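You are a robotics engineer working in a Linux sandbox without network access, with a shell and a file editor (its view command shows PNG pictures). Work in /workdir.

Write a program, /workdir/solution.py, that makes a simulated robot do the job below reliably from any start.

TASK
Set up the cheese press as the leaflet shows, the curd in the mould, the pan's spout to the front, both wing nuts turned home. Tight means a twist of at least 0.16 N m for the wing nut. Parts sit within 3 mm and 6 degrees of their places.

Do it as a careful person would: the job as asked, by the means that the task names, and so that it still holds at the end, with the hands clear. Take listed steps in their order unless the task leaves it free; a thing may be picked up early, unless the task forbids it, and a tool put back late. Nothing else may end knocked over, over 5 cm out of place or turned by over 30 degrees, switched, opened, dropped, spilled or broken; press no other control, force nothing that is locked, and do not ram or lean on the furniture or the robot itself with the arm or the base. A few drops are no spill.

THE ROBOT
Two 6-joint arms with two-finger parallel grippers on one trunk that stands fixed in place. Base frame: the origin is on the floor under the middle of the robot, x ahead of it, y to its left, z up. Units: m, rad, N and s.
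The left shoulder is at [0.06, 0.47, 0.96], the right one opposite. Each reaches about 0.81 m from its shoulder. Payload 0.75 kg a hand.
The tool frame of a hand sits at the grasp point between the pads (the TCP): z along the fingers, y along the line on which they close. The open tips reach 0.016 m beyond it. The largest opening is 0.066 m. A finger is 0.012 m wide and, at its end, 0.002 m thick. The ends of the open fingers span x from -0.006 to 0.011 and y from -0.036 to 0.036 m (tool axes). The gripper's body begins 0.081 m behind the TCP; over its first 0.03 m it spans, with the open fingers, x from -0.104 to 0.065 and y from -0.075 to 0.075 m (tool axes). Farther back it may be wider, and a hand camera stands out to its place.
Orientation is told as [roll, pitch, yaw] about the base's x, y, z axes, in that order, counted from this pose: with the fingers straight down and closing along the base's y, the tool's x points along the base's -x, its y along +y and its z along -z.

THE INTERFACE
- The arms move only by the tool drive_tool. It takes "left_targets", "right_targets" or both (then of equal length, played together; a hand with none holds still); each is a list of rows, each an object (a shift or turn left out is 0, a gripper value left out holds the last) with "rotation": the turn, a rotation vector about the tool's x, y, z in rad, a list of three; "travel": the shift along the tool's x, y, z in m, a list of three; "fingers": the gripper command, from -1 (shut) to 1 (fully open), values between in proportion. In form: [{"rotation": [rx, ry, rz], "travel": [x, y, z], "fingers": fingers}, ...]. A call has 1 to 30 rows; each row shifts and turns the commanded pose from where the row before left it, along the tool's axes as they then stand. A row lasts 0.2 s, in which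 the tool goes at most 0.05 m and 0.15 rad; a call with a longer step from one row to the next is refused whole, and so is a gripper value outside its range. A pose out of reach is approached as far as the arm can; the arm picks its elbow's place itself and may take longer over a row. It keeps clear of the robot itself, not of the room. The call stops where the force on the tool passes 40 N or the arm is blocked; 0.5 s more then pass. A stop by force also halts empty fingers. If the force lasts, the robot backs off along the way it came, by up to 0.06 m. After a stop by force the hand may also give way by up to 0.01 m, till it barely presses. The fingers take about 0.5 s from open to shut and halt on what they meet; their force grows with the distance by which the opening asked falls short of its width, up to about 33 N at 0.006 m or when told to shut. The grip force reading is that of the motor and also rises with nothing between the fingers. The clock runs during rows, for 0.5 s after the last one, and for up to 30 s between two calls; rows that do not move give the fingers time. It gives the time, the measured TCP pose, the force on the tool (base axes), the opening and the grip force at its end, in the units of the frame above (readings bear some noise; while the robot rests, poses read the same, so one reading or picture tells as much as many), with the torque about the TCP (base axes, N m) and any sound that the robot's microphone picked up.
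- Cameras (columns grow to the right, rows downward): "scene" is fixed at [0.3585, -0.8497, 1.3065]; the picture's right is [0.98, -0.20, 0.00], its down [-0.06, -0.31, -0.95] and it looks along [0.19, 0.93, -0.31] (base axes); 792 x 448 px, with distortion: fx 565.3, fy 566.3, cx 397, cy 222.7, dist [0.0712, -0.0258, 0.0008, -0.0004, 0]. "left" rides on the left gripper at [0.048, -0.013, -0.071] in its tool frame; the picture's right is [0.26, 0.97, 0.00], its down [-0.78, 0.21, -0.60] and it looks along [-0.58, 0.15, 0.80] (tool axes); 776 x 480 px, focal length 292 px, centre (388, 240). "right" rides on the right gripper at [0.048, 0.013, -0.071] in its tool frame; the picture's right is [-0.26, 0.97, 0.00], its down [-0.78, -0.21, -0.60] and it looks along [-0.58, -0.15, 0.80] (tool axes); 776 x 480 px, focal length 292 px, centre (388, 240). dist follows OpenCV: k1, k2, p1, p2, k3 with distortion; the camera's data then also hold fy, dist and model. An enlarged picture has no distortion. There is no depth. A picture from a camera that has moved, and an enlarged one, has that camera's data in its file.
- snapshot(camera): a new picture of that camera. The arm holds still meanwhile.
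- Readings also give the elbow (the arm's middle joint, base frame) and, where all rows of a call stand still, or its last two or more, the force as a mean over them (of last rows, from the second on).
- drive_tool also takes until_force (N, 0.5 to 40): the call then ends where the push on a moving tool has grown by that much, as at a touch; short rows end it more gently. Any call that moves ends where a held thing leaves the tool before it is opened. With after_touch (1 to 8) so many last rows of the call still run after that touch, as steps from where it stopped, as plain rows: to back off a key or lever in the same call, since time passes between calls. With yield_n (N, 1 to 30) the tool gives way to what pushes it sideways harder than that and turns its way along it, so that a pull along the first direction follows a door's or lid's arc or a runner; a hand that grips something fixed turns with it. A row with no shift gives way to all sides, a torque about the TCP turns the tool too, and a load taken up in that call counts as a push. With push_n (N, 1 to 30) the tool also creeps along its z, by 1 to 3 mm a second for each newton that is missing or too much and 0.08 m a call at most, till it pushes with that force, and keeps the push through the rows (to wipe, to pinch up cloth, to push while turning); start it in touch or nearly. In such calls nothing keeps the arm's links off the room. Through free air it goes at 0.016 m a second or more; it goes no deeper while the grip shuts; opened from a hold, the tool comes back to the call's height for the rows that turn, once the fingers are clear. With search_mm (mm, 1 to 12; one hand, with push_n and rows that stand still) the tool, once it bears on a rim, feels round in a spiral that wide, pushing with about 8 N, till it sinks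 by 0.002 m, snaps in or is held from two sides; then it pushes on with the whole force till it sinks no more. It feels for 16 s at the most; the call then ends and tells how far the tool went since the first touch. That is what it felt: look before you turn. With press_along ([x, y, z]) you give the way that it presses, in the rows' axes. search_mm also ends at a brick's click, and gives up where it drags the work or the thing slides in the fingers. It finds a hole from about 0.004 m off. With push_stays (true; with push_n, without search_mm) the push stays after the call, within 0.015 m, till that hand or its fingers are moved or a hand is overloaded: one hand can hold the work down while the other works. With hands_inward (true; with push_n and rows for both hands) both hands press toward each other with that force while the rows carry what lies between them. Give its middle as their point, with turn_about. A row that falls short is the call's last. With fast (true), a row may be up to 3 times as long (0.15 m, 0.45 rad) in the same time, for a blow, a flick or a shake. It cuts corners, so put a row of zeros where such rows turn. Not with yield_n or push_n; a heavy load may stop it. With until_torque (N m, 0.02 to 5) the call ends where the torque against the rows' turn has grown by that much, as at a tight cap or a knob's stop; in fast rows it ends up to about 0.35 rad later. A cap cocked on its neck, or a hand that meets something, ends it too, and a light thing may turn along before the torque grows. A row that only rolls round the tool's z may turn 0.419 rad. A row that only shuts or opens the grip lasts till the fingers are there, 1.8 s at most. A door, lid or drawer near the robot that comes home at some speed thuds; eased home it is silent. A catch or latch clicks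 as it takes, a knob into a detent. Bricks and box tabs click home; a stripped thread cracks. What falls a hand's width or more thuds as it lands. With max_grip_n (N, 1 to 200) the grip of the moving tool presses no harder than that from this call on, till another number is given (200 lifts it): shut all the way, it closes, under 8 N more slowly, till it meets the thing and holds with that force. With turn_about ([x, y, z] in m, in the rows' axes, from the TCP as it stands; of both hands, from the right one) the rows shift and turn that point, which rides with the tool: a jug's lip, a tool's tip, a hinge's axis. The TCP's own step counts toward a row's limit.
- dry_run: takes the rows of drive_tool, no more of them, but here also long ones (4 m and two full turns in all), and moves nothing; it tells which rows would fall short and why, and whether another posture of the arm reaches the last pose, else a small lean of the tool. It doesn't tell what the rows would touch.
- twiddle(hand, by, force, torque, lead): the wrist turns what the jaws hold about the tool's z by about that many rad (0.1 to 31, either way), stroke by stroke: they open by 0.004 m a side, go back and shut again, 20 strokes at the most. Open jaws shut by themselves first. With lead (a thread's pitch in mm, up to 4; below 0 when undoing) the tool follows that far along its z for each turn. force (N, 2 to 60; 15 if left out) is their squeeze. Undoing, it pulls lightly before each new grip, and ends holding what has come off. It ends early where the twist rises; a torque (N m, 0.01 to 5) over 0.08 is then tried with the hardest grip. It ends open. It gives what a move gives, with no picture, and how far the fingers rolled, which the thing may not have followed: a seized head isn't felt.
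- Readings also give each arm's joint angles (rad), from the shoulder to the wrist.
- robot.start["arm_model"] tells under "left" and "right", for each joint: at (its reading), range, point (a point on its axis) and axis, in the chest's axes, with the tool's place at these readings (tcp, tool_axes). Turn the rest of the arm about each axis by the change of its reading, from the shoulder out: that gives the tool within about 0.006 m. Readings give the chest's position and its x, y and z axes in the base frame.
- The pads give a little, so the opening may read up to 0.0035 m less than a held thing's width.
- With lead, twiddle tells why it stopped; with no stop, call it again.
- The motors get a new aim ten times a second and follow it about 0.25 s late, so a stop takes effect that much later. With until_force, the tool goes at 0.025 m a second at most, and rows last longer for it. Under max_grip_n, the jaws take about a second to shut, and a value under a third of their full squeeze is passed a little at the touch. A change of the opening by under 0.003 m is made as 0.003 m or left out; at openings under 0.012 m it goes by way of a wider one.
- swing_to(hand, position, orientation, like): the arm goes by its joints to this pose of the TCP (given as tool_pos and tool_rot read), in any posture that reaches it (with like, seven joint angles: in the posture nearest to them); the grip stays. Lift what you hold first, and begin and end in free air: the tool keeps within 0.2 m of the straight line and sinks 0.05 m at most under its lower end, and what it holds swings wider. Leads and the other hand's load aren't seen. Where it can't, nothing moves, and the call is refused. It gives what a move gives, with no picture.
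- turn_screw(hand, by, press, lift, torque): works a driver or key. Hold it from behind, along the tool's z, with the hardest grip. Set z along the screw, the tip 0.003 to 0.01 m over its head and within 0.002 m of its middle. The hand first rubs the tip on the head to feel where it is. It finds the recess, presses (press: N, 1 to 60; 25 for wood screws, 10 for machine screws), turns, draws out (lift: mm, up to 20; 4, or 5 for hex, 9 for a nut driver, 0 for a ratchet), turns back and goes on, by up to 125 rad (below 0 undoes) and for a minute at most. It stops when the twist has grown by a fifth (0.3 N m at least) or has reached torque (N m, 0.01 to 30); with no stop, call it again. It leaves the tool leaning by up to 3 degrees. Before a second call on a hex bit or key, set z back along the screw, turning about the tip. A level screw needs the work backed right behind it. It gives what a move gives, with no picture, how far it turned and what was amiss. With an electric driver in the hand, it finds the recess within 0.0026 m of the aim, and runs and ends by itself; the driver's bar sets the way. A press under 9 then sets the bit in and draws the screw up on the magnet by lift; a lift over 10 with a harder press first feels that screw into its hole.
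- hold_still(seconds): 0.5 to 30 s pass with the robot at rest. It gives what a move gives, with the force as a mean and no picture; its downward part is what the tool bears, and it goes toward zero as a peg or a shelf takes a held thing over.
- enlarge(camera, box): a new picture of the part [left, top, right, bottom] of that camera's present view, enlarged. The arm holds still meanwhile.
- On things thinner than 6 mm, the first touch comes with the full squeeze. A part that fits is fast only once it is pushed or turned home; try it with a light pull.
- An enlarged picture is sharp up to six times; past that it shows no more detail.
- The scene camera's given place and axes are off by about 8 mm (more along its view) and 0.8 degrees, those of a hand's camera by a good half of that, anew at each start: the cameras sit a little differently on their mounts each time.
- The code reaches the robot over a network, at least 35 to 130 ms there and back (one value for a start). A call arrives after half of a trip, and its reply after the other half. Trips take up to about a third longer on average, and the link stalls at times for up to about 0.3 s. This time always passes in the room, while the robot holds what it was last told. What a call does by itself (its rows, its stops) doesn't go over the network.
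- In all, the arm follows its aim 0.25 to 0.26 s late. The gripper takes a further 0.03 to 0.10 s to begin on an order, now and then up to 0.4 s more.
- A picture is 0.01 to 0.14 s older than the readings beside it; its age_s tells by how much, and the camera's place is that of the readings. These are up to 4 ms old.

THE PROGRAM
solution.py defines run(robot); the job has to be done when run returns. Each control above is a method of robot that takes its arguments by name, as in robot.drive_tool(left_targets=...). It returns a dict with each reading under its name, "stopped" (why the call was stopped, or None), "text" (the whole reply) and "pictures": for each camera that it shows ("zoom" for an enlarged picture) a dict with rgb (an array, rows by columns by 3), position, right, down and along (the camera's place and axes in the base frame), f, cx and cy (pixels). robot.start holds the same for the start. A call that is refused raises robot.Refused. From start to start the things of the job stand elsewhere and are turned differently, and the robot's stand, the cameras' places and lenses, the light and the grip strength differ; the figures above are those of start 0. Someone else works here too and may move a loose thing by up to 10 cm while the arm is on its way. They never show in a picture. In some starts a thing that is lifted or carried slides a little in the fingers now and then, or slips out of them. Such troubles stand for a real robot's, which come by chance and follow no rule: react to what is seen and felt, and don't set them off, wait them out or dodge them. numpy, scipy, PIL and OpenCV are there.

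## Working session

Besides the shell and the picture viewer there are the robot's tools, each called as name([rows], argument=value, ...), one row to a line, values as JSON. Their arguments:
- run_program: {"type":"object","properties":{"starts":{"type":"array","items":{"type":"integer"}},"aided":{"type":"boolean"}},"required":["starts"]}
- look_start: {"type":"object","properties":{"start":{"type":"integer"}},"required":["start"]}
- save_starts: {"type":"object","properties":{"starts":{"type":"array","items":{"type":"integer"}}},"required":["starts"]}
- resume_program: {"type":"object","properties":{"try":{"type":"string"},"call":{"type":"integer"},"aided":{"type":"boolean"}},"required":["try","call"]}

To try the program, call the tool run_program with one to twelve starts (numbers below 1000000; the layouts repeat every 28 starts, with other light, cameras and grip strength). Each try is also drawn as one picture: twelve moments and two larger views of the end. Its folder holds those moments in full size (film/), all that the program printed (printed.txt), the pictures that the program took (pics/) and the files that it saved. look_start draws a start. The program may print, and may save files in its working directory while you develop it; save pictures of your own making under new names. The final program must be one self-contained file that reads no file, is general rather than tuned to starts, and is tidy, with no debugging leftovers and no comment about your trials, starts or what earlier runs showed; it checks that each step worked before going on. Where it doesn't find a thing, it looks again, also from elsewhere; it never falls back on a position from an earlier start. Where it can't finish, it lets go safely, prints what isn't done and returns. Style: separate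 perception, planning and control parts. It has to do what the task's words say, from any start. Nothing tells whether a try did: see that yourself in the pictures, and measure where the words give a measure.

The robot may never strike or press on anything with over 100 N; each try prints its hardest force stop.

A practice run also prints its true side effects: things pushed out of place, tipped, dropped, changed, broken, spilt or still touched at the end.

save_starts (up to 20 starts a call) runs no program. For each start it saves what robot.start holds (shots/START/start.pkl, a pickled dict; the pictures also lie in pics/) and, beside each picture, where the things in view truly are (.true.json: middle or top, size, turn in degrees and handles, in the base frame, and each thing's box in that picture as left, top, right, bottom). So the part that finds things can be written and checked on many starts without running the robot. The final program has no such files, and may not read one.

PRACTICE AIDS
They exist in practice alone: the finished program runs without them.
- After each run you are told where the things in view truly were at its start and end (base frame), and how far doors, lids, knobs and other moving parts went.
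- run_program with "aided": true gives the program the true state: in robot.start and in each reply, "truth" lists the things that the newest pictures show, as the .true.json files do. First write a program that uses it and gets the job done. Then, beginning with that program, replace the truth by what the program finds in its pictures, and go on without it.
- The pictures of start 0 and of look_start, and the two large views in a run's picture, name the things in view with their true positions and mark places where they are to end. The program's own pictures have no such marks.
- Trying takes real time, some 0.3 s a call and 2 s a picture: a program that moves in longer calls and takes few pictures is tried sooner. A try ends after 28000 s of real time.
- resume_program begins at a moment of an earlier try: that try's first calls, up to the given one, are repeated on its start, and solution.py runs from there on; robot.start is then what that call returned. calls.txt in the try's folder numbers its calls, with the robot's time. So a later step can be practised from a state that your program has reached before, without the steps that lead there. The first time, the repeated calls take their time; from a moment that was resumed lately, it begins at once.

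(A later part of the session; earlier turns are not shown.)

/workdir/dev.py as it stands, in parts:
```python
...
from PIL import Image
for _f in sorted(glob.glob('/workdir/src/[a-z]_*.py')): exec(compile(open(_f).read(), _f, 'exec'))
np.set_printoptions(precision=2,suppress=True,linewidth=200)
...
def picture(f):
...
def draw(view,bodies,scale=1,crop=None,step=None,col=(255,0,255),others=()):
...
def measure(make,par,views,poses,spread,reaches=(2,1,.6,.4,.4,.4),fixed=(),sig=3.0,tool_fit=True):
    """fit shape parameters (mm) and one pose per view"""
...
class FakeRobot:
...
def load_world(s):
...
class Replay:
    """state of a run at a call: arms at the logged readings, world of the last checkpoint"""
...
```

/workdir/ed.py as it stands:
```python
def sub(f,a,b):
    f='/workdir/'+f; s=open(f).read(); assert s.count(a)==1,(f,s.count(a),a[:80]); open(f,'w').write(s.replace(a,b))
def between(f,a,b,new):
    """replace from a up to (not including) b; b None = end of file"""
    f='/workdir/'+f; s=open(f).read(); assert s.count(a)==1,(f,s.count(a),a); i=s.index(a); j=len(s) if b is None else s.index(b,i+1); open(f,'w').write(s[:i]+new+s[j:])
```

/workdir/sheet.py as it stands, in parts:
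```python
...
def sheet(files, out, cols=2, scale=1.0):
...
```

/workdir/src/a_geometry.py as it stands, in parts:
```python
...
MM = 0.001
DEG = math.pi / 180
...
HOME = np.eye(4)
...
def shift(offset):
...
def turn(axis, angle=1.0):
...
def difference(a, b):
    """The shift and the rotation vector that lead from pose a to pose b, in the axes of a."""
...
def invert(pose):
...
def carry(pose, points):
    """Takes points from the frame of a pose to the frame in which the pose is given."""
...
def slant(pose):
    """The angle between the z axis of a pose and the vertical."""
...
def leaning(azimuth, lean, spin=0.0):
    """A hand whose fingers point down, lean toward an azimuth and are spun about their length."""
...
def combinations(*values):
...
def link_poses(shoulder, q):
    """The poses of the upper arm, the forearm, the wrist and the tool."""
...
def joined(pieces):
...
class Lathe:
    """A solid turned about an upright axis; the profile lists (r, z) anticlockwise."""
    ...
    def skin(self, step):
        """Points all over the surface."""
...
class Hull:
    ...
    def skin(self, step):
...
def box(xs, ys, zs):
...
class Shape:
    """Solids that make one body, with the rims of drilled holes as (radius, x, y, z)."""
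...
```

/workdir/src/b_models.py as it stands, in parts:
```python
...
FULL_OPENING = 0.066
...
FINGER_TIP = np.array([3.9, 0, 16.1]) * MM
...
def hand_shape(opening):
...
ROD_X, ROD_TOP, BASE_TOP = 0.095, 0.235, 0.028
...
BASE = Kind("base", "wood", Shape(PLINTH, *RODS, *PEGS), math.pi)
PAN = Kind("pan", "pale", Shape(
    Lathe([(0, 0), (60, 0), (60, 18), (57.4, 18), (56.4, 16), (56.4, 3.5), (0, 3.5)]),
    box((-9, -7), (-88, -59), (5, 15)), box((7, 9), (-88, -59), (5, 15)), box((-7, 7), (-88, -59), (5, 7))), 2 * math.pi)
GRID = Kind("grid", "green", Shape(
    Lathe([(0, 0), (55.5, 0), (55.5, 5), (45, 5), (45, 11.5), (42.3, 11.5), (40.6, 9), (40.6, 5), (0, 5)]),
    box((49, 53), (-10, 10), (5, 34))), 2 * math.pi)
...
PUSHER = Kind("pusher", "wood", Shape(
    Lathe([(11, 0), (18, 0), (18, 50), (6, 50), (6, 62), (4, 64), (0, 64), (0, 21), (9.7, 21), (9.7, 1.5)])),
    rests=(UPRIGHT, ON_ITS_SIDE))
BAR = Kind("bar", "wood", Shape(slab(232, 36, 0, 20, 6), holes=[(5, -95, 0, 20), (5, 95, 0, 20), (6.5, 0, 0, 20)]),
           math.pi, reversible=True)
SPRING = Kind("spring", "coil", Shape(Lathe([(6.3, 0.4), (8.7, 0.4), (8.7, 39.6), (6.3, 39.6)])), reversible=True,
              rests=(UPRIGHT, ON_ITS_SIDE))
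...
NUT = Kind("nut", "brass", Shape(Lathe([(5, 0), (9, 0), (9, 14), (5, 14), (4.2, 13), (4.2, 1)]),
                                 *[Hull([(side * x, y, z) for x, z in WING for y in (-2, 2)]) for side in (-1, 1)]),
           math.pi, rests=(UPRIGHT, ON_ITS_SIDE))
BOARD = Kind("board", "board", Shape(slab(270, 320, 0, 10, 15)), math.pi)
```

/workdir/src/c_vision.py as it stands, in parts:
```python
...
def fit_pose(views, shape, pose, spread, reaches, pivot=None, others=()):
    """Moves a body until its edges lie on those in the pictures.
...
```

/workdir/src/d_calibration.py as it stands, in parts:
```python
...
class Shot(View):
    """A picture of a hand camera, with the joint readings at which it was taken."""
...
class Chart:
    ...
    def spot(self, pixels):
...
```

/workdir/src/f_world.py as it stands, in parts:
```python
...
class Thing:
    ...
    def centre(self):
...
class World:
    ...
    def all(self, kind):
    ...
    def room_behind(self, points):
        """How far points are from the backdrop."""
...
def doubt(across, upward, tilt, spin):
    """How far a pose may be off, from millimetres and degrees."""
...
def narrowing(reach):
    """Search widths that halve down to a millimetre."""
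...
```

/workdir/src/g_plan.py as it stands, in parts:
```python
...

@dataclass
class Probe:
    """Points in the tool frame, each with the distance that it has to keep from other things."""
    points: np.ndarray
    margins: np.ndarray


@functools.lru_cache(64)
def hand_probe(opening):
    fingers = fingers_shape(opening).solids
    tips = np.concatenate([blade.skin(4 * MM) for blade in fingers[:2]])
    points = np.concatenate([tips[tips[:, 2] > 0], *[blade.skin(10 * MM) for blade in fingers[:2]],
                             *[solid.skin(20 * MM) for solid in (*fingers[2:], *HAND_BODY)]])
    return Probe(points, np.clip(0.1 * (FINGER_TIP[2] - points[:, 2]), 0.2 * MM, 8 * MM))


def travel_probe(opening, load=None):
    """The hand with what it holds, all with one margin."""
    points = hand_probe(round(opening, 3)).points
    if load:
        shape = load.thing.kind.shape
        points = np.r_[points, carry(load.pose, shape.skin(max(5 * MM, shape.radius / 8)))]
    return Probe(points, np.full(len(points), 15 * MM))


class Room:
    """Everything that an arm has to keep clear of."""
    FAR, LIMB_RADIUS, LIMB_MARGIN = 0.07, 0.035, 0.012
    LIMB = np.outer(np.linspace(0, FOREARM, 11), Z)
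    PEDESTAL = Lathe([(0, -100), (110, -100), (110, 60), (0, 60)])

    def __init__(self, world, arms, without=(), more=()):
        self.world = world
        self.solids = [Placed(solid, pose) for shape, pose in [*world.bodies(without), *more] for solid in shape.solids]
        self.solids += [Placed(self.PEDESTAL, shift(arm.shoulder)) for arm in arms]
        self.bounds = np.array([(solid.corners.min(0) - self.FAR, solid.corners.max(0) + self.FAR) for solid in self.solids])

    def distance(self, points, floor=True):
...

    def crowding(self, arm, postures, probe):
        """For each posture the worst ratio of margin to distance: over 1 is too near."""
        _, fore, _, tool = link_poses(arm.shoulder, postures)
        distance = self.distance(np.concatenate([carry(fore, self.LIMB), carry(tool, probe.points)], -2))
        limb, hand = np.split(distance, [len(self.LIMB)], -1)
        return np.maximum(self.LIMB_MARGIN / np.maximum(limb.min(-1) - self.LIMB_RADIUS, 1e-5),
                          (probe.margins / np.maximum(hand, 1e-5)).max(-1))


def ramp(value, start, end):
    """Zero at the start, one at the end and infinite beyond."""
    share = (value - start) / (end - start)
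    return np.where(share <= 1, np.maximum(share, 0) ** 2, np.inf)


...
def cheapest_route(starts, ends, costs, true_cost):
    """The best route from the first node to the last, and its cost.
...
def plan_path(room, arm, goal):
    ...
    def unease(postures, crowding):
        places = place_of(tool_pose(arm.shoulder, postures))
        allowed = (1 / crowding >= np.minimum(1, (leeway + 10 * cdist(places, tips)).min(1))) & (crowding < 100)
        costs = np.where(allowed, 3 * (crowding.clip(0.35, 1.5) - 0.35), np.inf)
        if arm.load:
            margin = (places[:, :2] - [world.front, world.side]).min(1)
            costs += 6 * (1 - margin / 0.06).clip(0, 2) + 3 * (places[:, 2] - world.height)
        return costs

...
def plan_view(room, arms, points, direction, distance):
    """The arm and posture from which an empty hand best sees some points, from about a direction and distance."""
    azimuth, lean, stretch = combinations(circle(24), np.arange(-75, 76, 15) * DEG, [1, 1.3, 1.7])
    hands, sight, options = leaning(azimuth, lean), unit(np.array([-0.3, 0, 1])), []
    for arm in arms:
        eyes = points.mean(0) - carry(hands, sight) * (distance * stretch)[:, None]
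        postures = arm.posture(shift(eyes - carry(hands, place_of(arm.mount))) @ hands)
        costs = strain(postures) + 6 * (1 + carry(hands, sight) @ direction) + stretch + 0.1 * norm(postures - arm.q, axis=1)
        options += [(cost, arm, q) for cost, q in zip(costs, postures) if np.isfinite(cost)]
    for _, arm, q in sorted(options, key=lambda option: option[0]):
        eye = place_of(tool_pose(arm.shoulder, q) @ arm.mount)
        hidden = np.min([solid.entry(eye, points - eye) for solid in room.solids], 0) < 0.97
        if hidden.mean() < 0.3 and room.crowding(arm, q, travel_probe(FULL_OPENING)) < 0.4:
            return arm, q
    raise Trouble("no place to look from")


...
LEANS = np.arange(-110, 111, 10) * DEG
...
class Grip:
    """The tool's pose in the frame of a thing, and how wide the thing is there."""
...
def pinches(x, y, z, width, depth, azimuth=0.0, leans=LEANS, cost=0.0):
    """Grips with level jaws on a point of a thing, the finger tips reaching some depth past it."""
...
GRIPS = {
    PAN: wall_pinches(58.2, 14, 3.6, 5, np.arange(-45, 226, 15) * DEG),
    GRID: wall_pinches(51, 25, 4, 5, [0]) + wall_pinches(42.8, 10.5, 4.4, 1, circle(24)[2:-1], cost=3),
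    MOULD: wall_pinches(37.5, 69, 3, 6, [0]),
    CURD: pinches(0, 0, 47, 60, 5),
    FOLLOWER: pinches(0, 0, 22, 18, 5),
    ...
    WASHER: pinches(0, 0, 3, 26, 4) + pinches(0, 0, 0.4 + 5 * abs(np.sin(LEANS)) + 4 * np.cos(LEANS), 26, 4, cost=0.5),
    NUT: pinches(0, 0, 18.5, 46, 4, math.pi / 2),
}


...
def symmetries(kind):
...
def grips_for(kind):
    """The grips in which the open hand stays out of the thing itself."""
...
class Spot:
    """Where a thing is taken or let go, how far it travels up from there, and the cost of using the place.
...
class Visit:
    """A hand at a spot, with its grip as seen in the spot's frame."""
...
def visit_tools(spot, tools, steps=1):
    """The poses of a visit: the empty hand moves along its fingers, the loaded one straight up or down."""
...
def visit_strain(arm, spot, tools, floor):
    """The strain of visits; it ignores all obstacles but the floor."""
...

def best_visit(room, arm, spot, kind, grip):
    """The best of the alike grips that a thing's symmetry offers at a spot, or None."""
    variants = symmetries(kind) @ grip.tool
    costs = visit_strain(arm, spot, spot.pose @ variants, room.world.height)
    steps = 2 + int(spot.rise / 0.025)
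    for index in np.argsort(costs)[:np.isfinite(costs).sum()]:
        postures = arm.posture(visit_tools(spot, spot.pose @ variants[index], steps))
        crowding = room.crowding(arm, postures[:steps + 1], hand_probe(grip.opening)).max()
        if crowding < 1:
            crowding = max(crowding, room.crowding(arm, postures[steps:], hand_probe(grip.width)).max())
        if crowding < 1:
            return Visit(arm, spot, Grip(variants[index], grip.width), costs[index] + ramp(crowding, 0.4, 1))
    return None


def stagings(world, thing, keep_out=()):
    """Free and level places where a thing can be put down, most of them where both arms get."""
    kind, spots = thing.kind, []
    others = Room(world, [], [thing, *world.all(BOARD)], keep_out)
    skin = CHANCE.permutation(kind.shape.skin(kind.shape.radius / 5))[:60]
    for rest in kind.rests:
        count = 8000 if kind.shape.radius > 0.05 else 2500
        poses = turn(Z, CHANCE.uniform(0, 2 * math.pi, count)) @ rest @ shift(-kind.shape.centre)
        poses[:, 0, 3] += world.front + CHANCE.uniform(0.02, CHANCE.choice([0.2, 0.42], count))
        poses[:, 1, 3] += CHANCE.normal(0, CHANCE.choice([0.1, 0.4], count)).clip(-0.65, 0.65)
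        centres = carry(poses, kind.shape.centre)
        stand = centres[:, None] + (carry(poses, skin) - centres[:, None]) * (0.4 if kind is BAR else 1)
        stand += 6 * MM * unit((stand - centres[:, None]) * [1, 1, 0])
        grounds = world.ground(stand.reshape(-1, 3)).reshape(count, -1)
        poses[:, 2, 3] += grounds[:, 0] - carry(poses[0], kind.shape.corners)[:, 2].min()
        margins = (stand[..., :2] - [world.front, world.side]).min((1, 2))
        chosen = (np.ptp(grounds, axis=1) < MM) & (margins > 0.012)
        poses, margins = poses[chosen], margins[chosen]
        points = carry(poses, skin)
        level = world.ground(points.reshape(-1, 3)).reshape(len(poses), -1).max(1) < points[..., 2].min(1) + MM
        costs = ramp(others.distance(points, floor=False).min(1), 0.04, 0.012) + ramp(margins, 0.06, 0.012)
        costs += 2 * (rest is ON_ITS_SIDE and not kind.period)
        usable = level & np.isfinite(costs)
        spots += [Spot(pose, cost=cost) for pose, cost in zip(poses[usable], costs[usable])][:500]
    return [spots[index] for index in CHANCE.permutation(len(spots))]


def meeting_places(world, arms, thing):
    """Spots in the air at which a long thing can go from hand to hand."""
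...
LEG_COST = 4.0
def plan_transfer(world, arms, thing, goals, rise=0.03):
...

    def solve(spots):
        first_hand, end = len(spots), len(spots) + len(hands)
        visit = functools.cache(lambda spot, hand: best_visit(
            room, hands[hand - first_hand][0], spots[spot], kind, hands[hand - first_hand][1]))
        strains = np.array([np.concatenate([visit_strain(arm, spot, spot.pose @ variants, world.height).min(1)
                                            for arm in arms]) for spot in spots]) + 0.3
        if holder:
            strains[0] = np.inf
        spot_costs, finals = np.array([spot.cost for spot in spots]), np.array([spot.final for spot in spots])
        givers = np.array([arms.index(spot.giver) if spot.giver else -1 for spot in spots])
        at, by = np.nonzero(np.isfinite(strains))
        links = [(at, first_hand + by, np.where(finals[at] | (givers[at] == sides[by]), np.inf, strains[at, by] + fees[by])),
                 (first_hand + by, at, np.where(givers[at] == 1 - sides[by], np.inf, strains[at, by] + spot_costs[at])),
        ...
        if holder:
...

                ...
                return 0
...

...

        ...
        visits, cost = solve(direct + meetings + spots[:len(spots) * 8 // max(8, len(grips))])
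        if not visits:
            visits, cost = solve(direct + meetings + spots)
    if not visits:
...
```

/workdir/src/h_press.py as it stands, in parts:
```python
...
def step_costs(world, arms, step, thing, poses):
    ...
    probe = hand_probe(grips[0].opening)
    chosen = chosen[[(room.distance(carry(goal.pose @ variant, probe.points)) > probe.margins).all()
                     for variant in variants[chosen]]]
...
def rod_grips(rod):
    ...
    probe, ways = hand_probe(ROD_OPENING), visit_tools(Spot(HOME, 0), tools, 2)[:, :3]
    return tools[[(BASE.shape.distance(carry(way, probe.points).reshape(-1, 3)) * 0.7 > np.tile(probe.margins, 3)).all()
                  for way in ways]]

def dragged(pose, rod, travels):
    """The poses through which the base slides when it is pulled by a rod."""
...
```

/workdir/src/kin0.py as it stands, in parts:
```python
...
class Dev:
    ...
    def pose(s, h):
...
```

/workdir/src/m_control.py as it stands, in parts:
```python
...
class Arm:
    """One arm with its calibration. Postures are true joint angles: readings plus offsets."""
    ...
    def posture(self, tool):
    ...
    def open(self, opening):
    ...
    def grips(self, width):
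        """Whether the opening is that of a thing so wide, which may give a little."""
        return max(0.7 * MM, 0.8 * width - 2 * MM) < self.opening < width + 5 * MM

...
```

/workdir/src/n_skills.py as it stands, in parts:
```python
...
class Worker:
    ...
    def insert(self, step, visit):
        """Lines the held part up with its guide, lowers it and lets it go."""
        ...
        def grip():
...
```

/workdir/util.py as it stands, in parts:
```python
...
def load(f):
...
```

View /tmp/a.jpg

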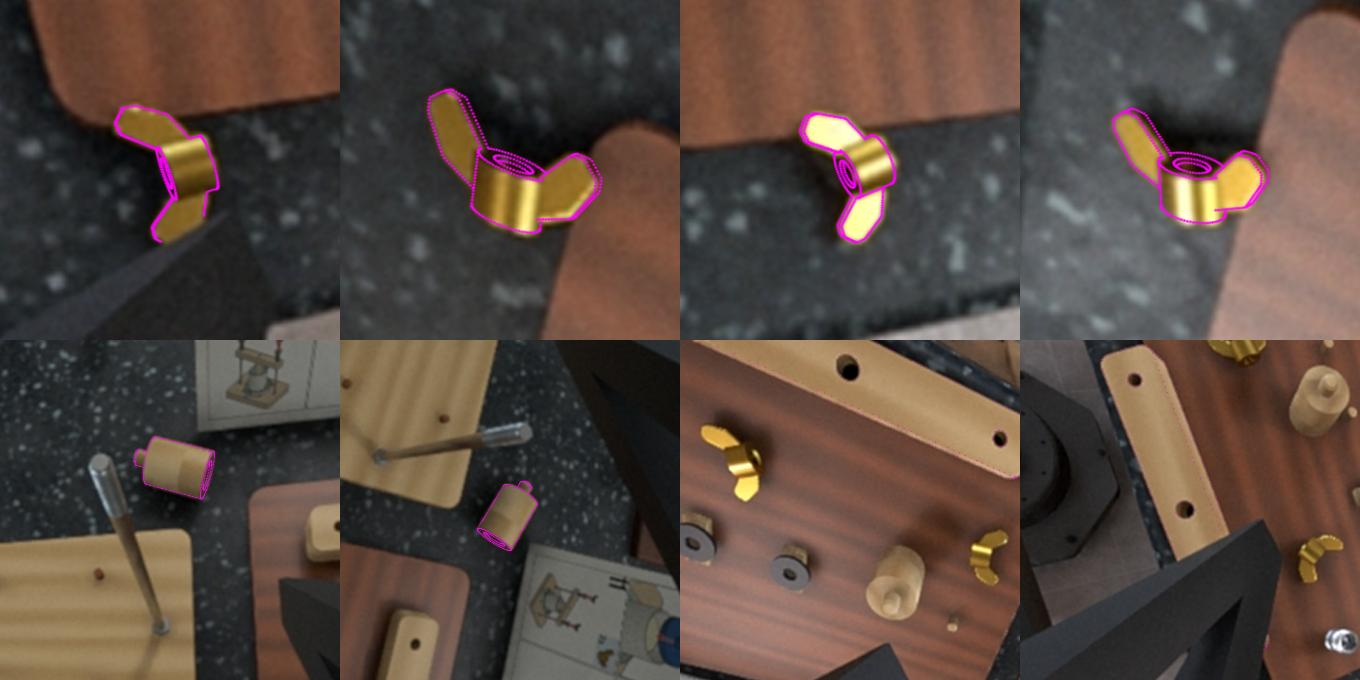

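```bash
cd /workdir && cp -r src old/src_v2 && cat > /tmp/e1.py <<'E'
import sys; sys.path.insert(0,'/workdir')
from ed import *
G='src/g_plan.py'
between(G,'@dataclass\nclass Probe:','class Room:','''@dataclass
class Probe:
    """A hand, with points all over it and its load, and the least margin that they have to keep."""
    shape: Shape
    points: np.ndarray
    least: float

    def margins(self, points):
        """The finger tips may come nearest to other things."""
        return np.maximum(np.minimum(0.1 * (FINGER_TIP[2] - points[..., 2]), 8 * MM), self.least)


@functools.lru_cache(64)
def hand_probe(opening):
    shape = hand_shape(opening)
    tips = np.concatenate([blade.skin(4 * MM) for blade in shape.solids[:2]])
    return Probe(shape, np.concatenate([tips[tips[:, 2] > 0], *[blade.skin(10 * MM) for blade in shape.solids[:2]],
                                        *[solid.skin(22 * MM) for solid in shape.solids[2:]]]), 0.2 * MM)


def travel_probe(opening, load=None):
    """The hand with what it holds, all with one margin."""
    hand = hand_probe(round(opening, 3))
    points = hand.points[::2]
    if load:
        shape = load.thing.kind.shape
        points = np.r_[points, carry(load.pose, shape.skin(max(6 * MM, shape.radius / 8)))]
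    return Probe(hand.shape, points, 15 * MM)


def tightness(margin, distance):
    """One where a margin is just kept, more where it is not."""
    return (margin + 3 * MM) / np.maximum(distance + 3 * MM, 1e-5)


''')
sub(G,'''        self.bounds = np.array(''','''        self.rods = [carry(base.pose, [(x, 0, z) for x in (-ROD_X, ROD_X) for z in np.arange(ROD_TOP - 3 * MM, 0.04, -0.012)])
                     for base in world.all(BASE)]
        self.bounds = np.array(''')
between(G,'    def crowding(self, arm, postures, probe):','def ramp(','''    def crowding(self, arm, postures, probe):
        """For each posture the worst tightness. The thin rods are also held against the whole hand."""
        _, fore, _, tool = link_poses(arm.shoulder, postures)
        distance = self.distance(np.concatenate([carry(fore, self.LIMB), carry(tool, probe.points)], -2))
        limb, hand = np.split(distance, [len(self.LIMB)], -1)
        rods = carry(invert(tool), self.rods)
        near, gaps = (abs(rods - [0, 0, -0.09]) < 0.14).all(-1), np.ones(rods.shape[:-1])
        gaps[near] = probe.shape.distance(rods[near]) - 4 * MM
        return np.max([tightness(self.LIMB_MARGIN, limb - self.LIMB_RADIUS).max(-1),
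                       tightness(probe.margins(probe.points), hand).max(-1), tightness(probe.margins(rods), gaps).max(-1)], 0)


''')
sub(G,'''        self.rods = [carry(base.pose, [(x, 0, z) for x in (-ROD_X, ROD_X) for z in np.arange(ROD_TOP - 3 * MM, 0.04, -0.012)])
                     for base in world.all(BASE)]
''','''        self.rods = carry(world.base.pose, self.ROD_POINTS)
''')
sub(G,'''    PEDESTAL = Lathe(''','''    ROD_POINTS = np.stack(combinations([-ROD_X, ROD_X], [0], np.arange(ROD_TOP - 3 * MM, 0.04, -0.012)), 1)
    PEDESTAL = Lathe(''')
sub(G,"        allowed = (1 / crowding >= np.minimum(1, (leeway + 10 * cdist(places, tips)).min(1))) & (crowding < 100)\n",
      "        allowed = 1 / crowding >= np.minimum(1, (leeway + 10 * cdist(places, tips)).min(1)).clip(0.1)\n")
sub(G,"travel_probe(FULL_OPENING)) < 0.4:","travel_probe(FULL_OPENING)) < 0.45:")
sub(G,"    NUT: pinches(0, 0, 18.5, 46, 4, math.pi / 2),\n}\n","    NUT: pinches(0, 0, 18.5, 46, 4, math.pi / 2) + pinches(0, 0, 18.5, 46, 2, math.pi / 2, cost=1),\n}\n")
between(G,'def best_visit(','def stagings(','''def best_visit(room, arm, spot, kind, grip):
    """The best of the alike grips that a thing's symmetry offers at a spot, or None."""
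    variants = symmetries(kind) @ grip.tool
    costs = visit_strain(arm, spot, spot.pose @ variants, room.world.height)
    steps, best = 2 + int(spot.rise / 0.025), None
    for index in np.argsort(costs)[:np.isfinite(costs).sum()]:
        if best and best.cost < costs[index] + 0.7:
            break
        postures = arm.posture(visit_tools(spot, spot.pose @ variants[index], steps))
        crowding = room.crowding(arm, postures[:steps + 1], hand_probe(grip.opening)).max()
        if crowding < 1:
            crowding = max(crowding, room.crowding(arm, postures[steps:], hand_probe(grip.width)).max())
        cost = costs[index] + 2 * ramp(crowding, 0.4, 1)
        if cost < (best.cost if best else np.inf):
            best = Visit(arm, spot, Grip(variants[index], grip.width), cost)
    return best


def starting_spots(thing, rise):
    """Where a thing lies, and poses a little turned from that, into which the closing jaws would push it."""
    kind, spots = thing.kind, [Spot(thing.pose, rise)]
    axes = {BAR: 12 * thing.pose[:3, 0], NUT: 12 * thing.pose[:3, 2], GRID: 22 * Z, PUSHER: 20 * Z, SPRING: 20 * Z}
    if kind in axes:
        pivot = shift(carry(thing.pose @ GRIPS[kind][len(LEANS) // 2].tool, FINGER_TIP - 5 * MM * Z))
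        spots += [Spot(pivot @ turn(axes[kind], way * DEG) @ invert(pivot) @ thing.pose, rise, 2) for way in (-1, 1)]
    return spots


''')
between(G,'    def solve(spots):','    if not visits:\n        raise','''    starts = [] if holder else starting_spots(thing, rise)

    def solve(stops):
        """The nodes are the outset, the spots, the hands with each grip, and the end."""
        spots = [None, *starts, *stops]
        first_hand, end = len(spots), len(spots) + len(hands)
        visit = functools.cache(lambda spot, hand: best_visit(
            room, hands[hand - first_hand][0], spots[spot], kind, hands[hand - first_hand][1]))
        strains = np.array([np.concatenate([visit_strain(arm, spot, spot.pose @ variants, world.height).min(1)
                                            for arm in arms]) for spot in spots[1:]]) + 0.3
        spot_costs, finals = np.array([spot.cost for spot in spots[1:]]), np.array([spot.final for spot in spots[1:]])
        givers = np.array([arms.index(spot.giver) if spot.giver else -1 for spot in spots[1:]])
        at, by = np.nonzero(np.isfinite(strains))
        no_taking, no_putting = finals[at] | (givers[at] == sides[by]), (at < len(starts)) | (givers[at] == 1 - sides[by])
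        links = [(1 + at, first_hand + by, np.where(no_taking, np.inf, strains[at, by] + fees[by])),
                 (first_hand + by, 1 + at, np.where(no_putting, np.inf, strains[at, by] + spot_costs[at])),
                 *[([1 + index], [end], [0]) for index in np.flatnonzero(finals)],
                 *[([0], [1 + index], [spot.cost]) for index, spot in enumerate(starts)]]
        if holder:
            links.append(([0], [first_hand + (arms.index(holder) + 1) * len(grips) - 1], [0]))

        def true_cost(a, b):
            if a == 0 or b == end:
                return spots[b].cost if b < first_hand else 0
            found = visit(min(a, b), max(a, b))
            return found.cost + (fees[b - first_hand] if a < b else spots[b].cost) if found else np.inf

        route, cost = cheapest_route(*joined(links), true_cost)
        return route and [visit(*sorted(link)) for link in itertools.pairwise(route[1:-1])], cost

    visits, cost = solve(goals)
    if cost > (1 if holder else 2) * LEG_COST + 3:
        spots, meetings = stagings(world, thing), meeting_places(world, arms, thing)
        visits, cost = solve(goals + meetings + spots[:len(spots) * 8 // max(8, len(grips))])
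        if not visits:
            visits, cost = solve(goals + meetings + spots)
''')
H='src/h_press.py'
sub(H,"probe.points)) > probe.margins).all()","probe.points)) > probe.margins(probe.points)).all()")
between(H,"    return tools[[(BASE.shape.distance(","def dragged(",'''    gaps = [BASE.shape.distance(carry(way, probe.points).reshape(-1, 3)).reshape(3, -1) for way in ways]
    return tools[(0.7 * np.array(gaps) > probe.margins(probe.points)).all((1, 2))]


''')
sub('src/m_control.py',"return max(0.7 * MM, 0.8 * width - 2 * MM) < self.opening","return max(0.25 * MM, 0.85 * width - 4 * MM) < self.opening")
E
python3 /tmp/e1.py && cat > t31.py <<'E'
exec(open('dev.py').read())
for s in map(int,sys.argv[1:]):
    W=load_world(s); rb=FakeRobot(s); arms=[Arm(rb,k) for k in ('right','left')]; o=[]
    for t in W.things:
        if t.kind in (BASE,BOARD): continue
        room=Room(W,arms,[t]); c=[]
        for sp in starting_spots(t,.03):
            best=np.inf
            for a in arms:
                for g in grips_for(t.kind):
                    v=best_visit(room,a,sp,t.kind,g)
                    if v: best=min(best,v.cost+g.cost)
                    if best<2: break
                if best<2: break
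            c.append(best)
            if best<2: break
        if c[0]>2.4: o.append('%s%s t%d %s'%(t.kind.name,t.centre[:2],slant(t.pose)/DEG,np.round(c,1)))
    if o: print(s,o,flush=True)
E
(python3 t31.py $(seq 0 13) > /tmp/o1 2>&1 & python3 t31.py $(seq 14 27) > /tmp/o2 2>&1; wait); cat /tmp/o1 /tmp/o2
```

```text
0 ['bar[ 0.64 -0.2 ] t0 [inf 2.2 inf]']
11 ['grid[0.67 0.33] t7 [3.1 3.1 0.4]']
13 ['nut[ 0.45 -0.37] t94 [2.5 inf inf]']
14 ['grid[0.68 0.11] t0 [3.5 3.7 3.9]', 'bar[ 0.63 -0.41] t0 [inf 1.9]', 'pusher[ 0.7  -0.19] t89 [inf inf inf]']
26 ['grid[0.64 0.16] t0 [3.1 3.1 1.5]']
```

```bash
cd /workdir && cat > t35.py <<'E'
exec(open('dev.py').read())
W=load_world(14); rb=FakeRobot(14); arms=[Arm(rb,k) for k in ('right','left')]; t=W.all(PUSHER)[0]; a=arms[0]
print(t.centre,t.pose[:3,2],W.room_behind(t.corners).min(),[ (x.kind.name,x.centre[:2]) for x in W.things if norm(x.centre-t.centre)<.25])
room=Room(W,arms,[t])
for yaw in (-45,-35,-20,0,20,35,45):
    pv=shift(t.centre); sp=Spot(pv@turn(Z,yaw*DEG)@invert(pv)@t.pose)
    st=[visit_strain(a,sp,sp.pose@symmetries(PUSHER)@g.tool,W.height).min() for g in grips_for(PUSHER)]
    V=[best_visit(room,a,sp,PUSHER,g) for g in grips_for(PUSHER)]
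    print(yaw,'%.1f'%min(st),[('%.1f'%v.cost,int(180-slant(sp.pose@v.grip.tool)/DEG)) for v in V if v])
for lean in (40,50,60,70):
  print(lean,[ '%.1f'%visit_strain(a,Spot(HOME),(shift(t.centre)@leaning(az*DEG,lean*DEG)@shift(6*MM*Z-FINGER_TIP))[None],0)[0] for az in range(-40,81,10)], [ '%.1f'%visit_strain(a,Spot(HOME),(shift(t.centre)@leaning(az*DEG+math.pi,-lean*DEG)@shift(6*MM*Z-FINGER_TIP))[None],0)[0] for az in (0,20,40)])
E
python3 t35.py
```

```text
[ 0.7  -0.19  0.94] [0.36 0.93 0.01] 0.07329027220233633 [('base', array([ 0.56, -0.08])), ('bar', array([ 0.63, -0.41])), ('pusher', array([ 0.7 , -0.19])), ('spring', array([ 0.51, -0.32]))]
-45 inf []
-35 inf []
-20 inf []
0 inf []
20 inf []
35 inf []
45 inf []
40 ['inf', 'inf', 'inf', 'inf', 'inf', '1.9', '1.4', '1.5', 'inf', 'inf', 'inf', 'inf', 'inf'] ['inf', 'inf', '1.5']
50 ['inf', 'inf', 'inf', '1.4', '0.5', '0.2', '0.2', '0.1', '0.2', '0.7', 'inf', 'inf', 'inf'] ['0.4', '1.2', '0.2']
60 ['inf', 'inf', '1.5', '0.3', '0.1', '0.6', 'inf', 'inf', '0.4', '0.1', '0.5', 'inf', 'inf'] ['0.1', 'inf', '0.5']
70 ['inf', 'inf', '0.7', '0.2', '0.3', '1.1', 'inf', 'inf', '0.7', '0.3', '0.2', '1.2', 'inf'] ['0.3', 'inf', '0.7']
```

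```bash
cd /workdir/runs; python3 ../sheet.py /tmp/a.jpg 3 0.6 021_start3/fit008.jpg 021_start3/fit009.jpg 021_start3/fit025.jpg 021_start3/fit036.jpg 021_start9/fit035.jpg 021_start9/fit053.jpg
```

```text
(no output)
```

View /tmp/a.jpg

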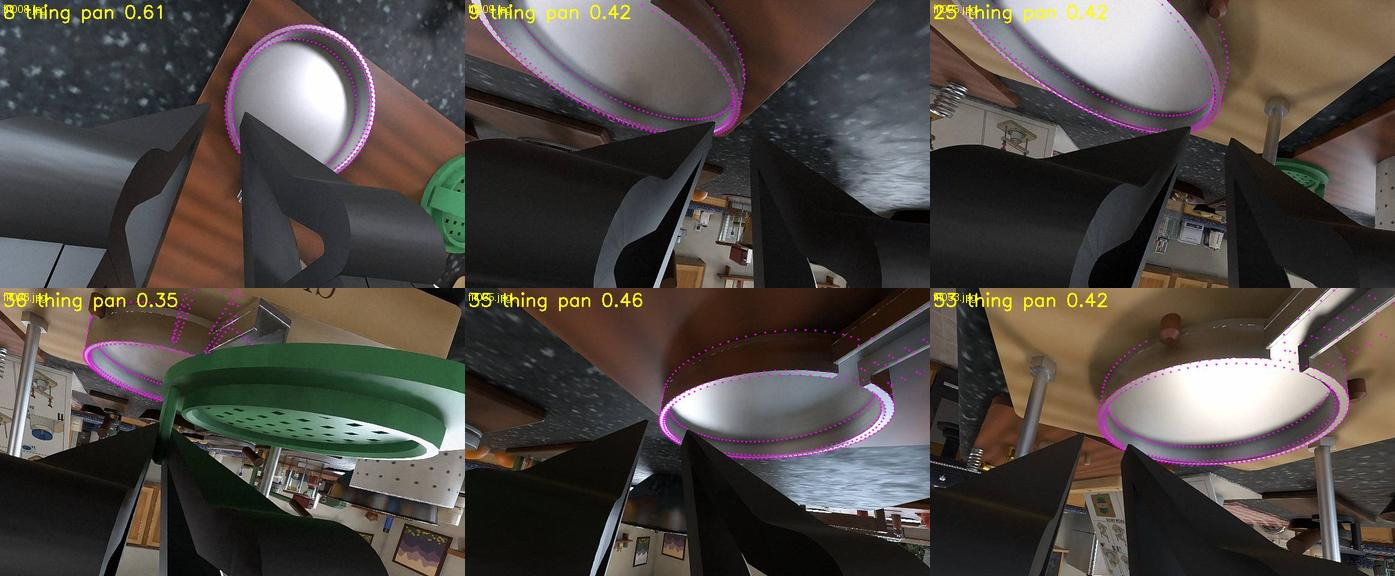

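```bash
cd /workdir/runs; cat > ../t36.py <<'E'
import cv2,numpy as np,glob,sys
def raw(run,fit):
    f=cv2.imread('%s/fit%03d.jpg'%(run,fit)); s=cv2.resize(f,(40,24),interpolation=cv2.INTER_AREA).astype(float)
    fs=sorted(glob.glob(run+'/pics/*.png')); d=[abs(cv2.resize(cv2.imread(g),(40,24),interpolation=cv2.INTER_AREA)-s).mean() for g in fs]
    return fs[int(np.argmin(d))]
if __name__=='__main__':
    a=cv2.imread(raw('021_start9',53))[0:260,476:776]; b=cv2.imread(raw('021_start3',36))[0:160,270:490]
    print(raw('021_start9',53))
    cv2.imwrite('/tmp/a.jpg',np.hstack([cv2.resize(a,(600,520),interpolation=cv2.INTER_CUBIC),cv2.resize(b,(715,520),interpolation=cv2.INTER_CUBIC)]))
E
python3 ../t36.py
```

```text
021_start9/pics/193_zoom.png
```

View /tmp/a.jpg

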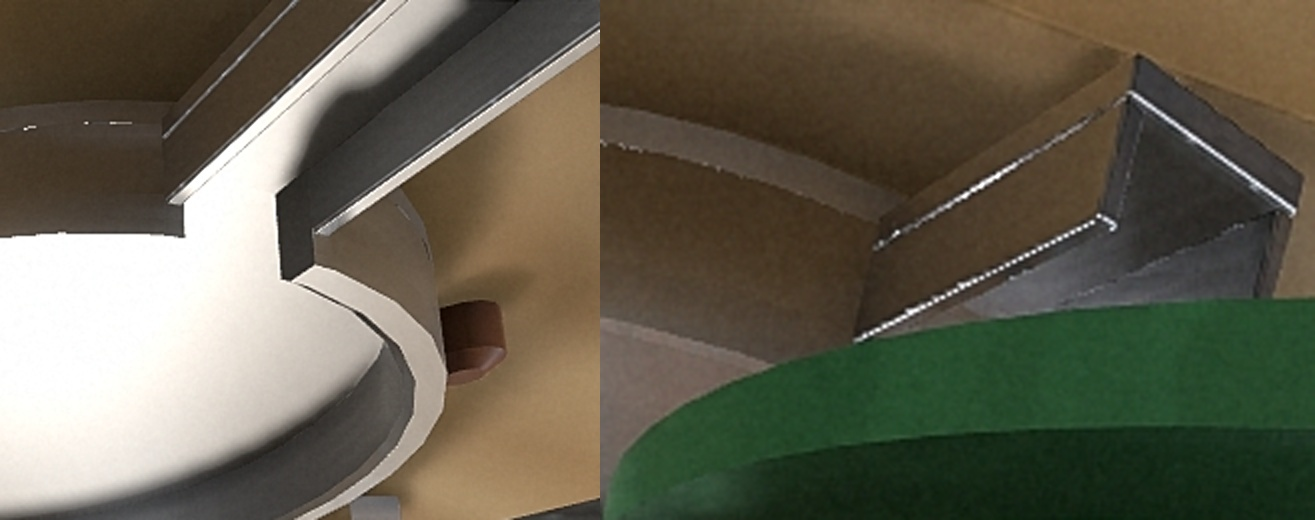

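```bash
cd /workdir; cat > t37.py <<'E'
exec(open('dev.py').read())
os.chdir('runs'); from t36 import raw
R=Replay('021_start9',175); a=R.arms[1]; a.opening=.018
def make(i=0,w=9,t=2,l=88,f=3.5,h=14.5,b=0.01):
    return Shape(Lathe([(0, 0), (60, 0), (60, 18), (57.4, 18), (56.4, 16), (56.4, 3.5), (0, 3.5)]),box((-w,-w+t),(-l,-59),(f,h)),box((w-t,w),(-l,-59),(f,h)),box((-w,w),(-l,-59),(b,f)))
v=[Shot(picture(raw('021_start9',n)),a) for n in (53,74)]
pan=R.world.all(PAN)[0]; T=pan.pose@turn(Z,7*DEG)
best=max((fit_pose(v[:1],make(),pan.pose@turn(Z,y*DEG),doubt(1,1,.5,1),narrowing(2),pan.pose)+(y,) for y in range(0,14,2)),key=lambda r:r[1]); print(best[1:],difference(pan.pose,best[0])[5]/DEG)
R3=Replay('021_start3',80); a3=R3.arms[1]; a3.opening=.003; v3=Shot(picture(raw('021_start3',36)),a3); p3=R3.world.all(PAN)[0].pose
b3=max((fit_pose([v3],make(),p3@turn(Z,y*DEG),doubt(1,1,.5,1),narrowing(2),p3)+(y,) for y in range(-24,-10,2)),key=lambda r:r[1]); print(b3[1:])
par,P=measure(make,dict(w=9,t=2,l=88,f=3.5,h=14.5),[v[0],v3],[best[0],b3[0]],doubt(1,1,.5,1),reaches=(1.5,1,.6,.4,.4),sig=1.5)
sheet([draw(v[0],[(make(**par),P[0])],2,(440,0,776,260),.002),draw(v3,[(make(**par),P[1])],2,(200,0,536,260),.002)],'/tmp/a.jpg',2,1)
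E
python3 t37.py
```

```text
(np.float64(0.44547463988393593), 8) 7.6186897476883795
(np.float64(0.27876502740946), -22)
w=8.95(0.07) t=2.04(0.10) l=90.49(0.28) f=3.91(0.17) h=14.36(0.18) support 0.29
```

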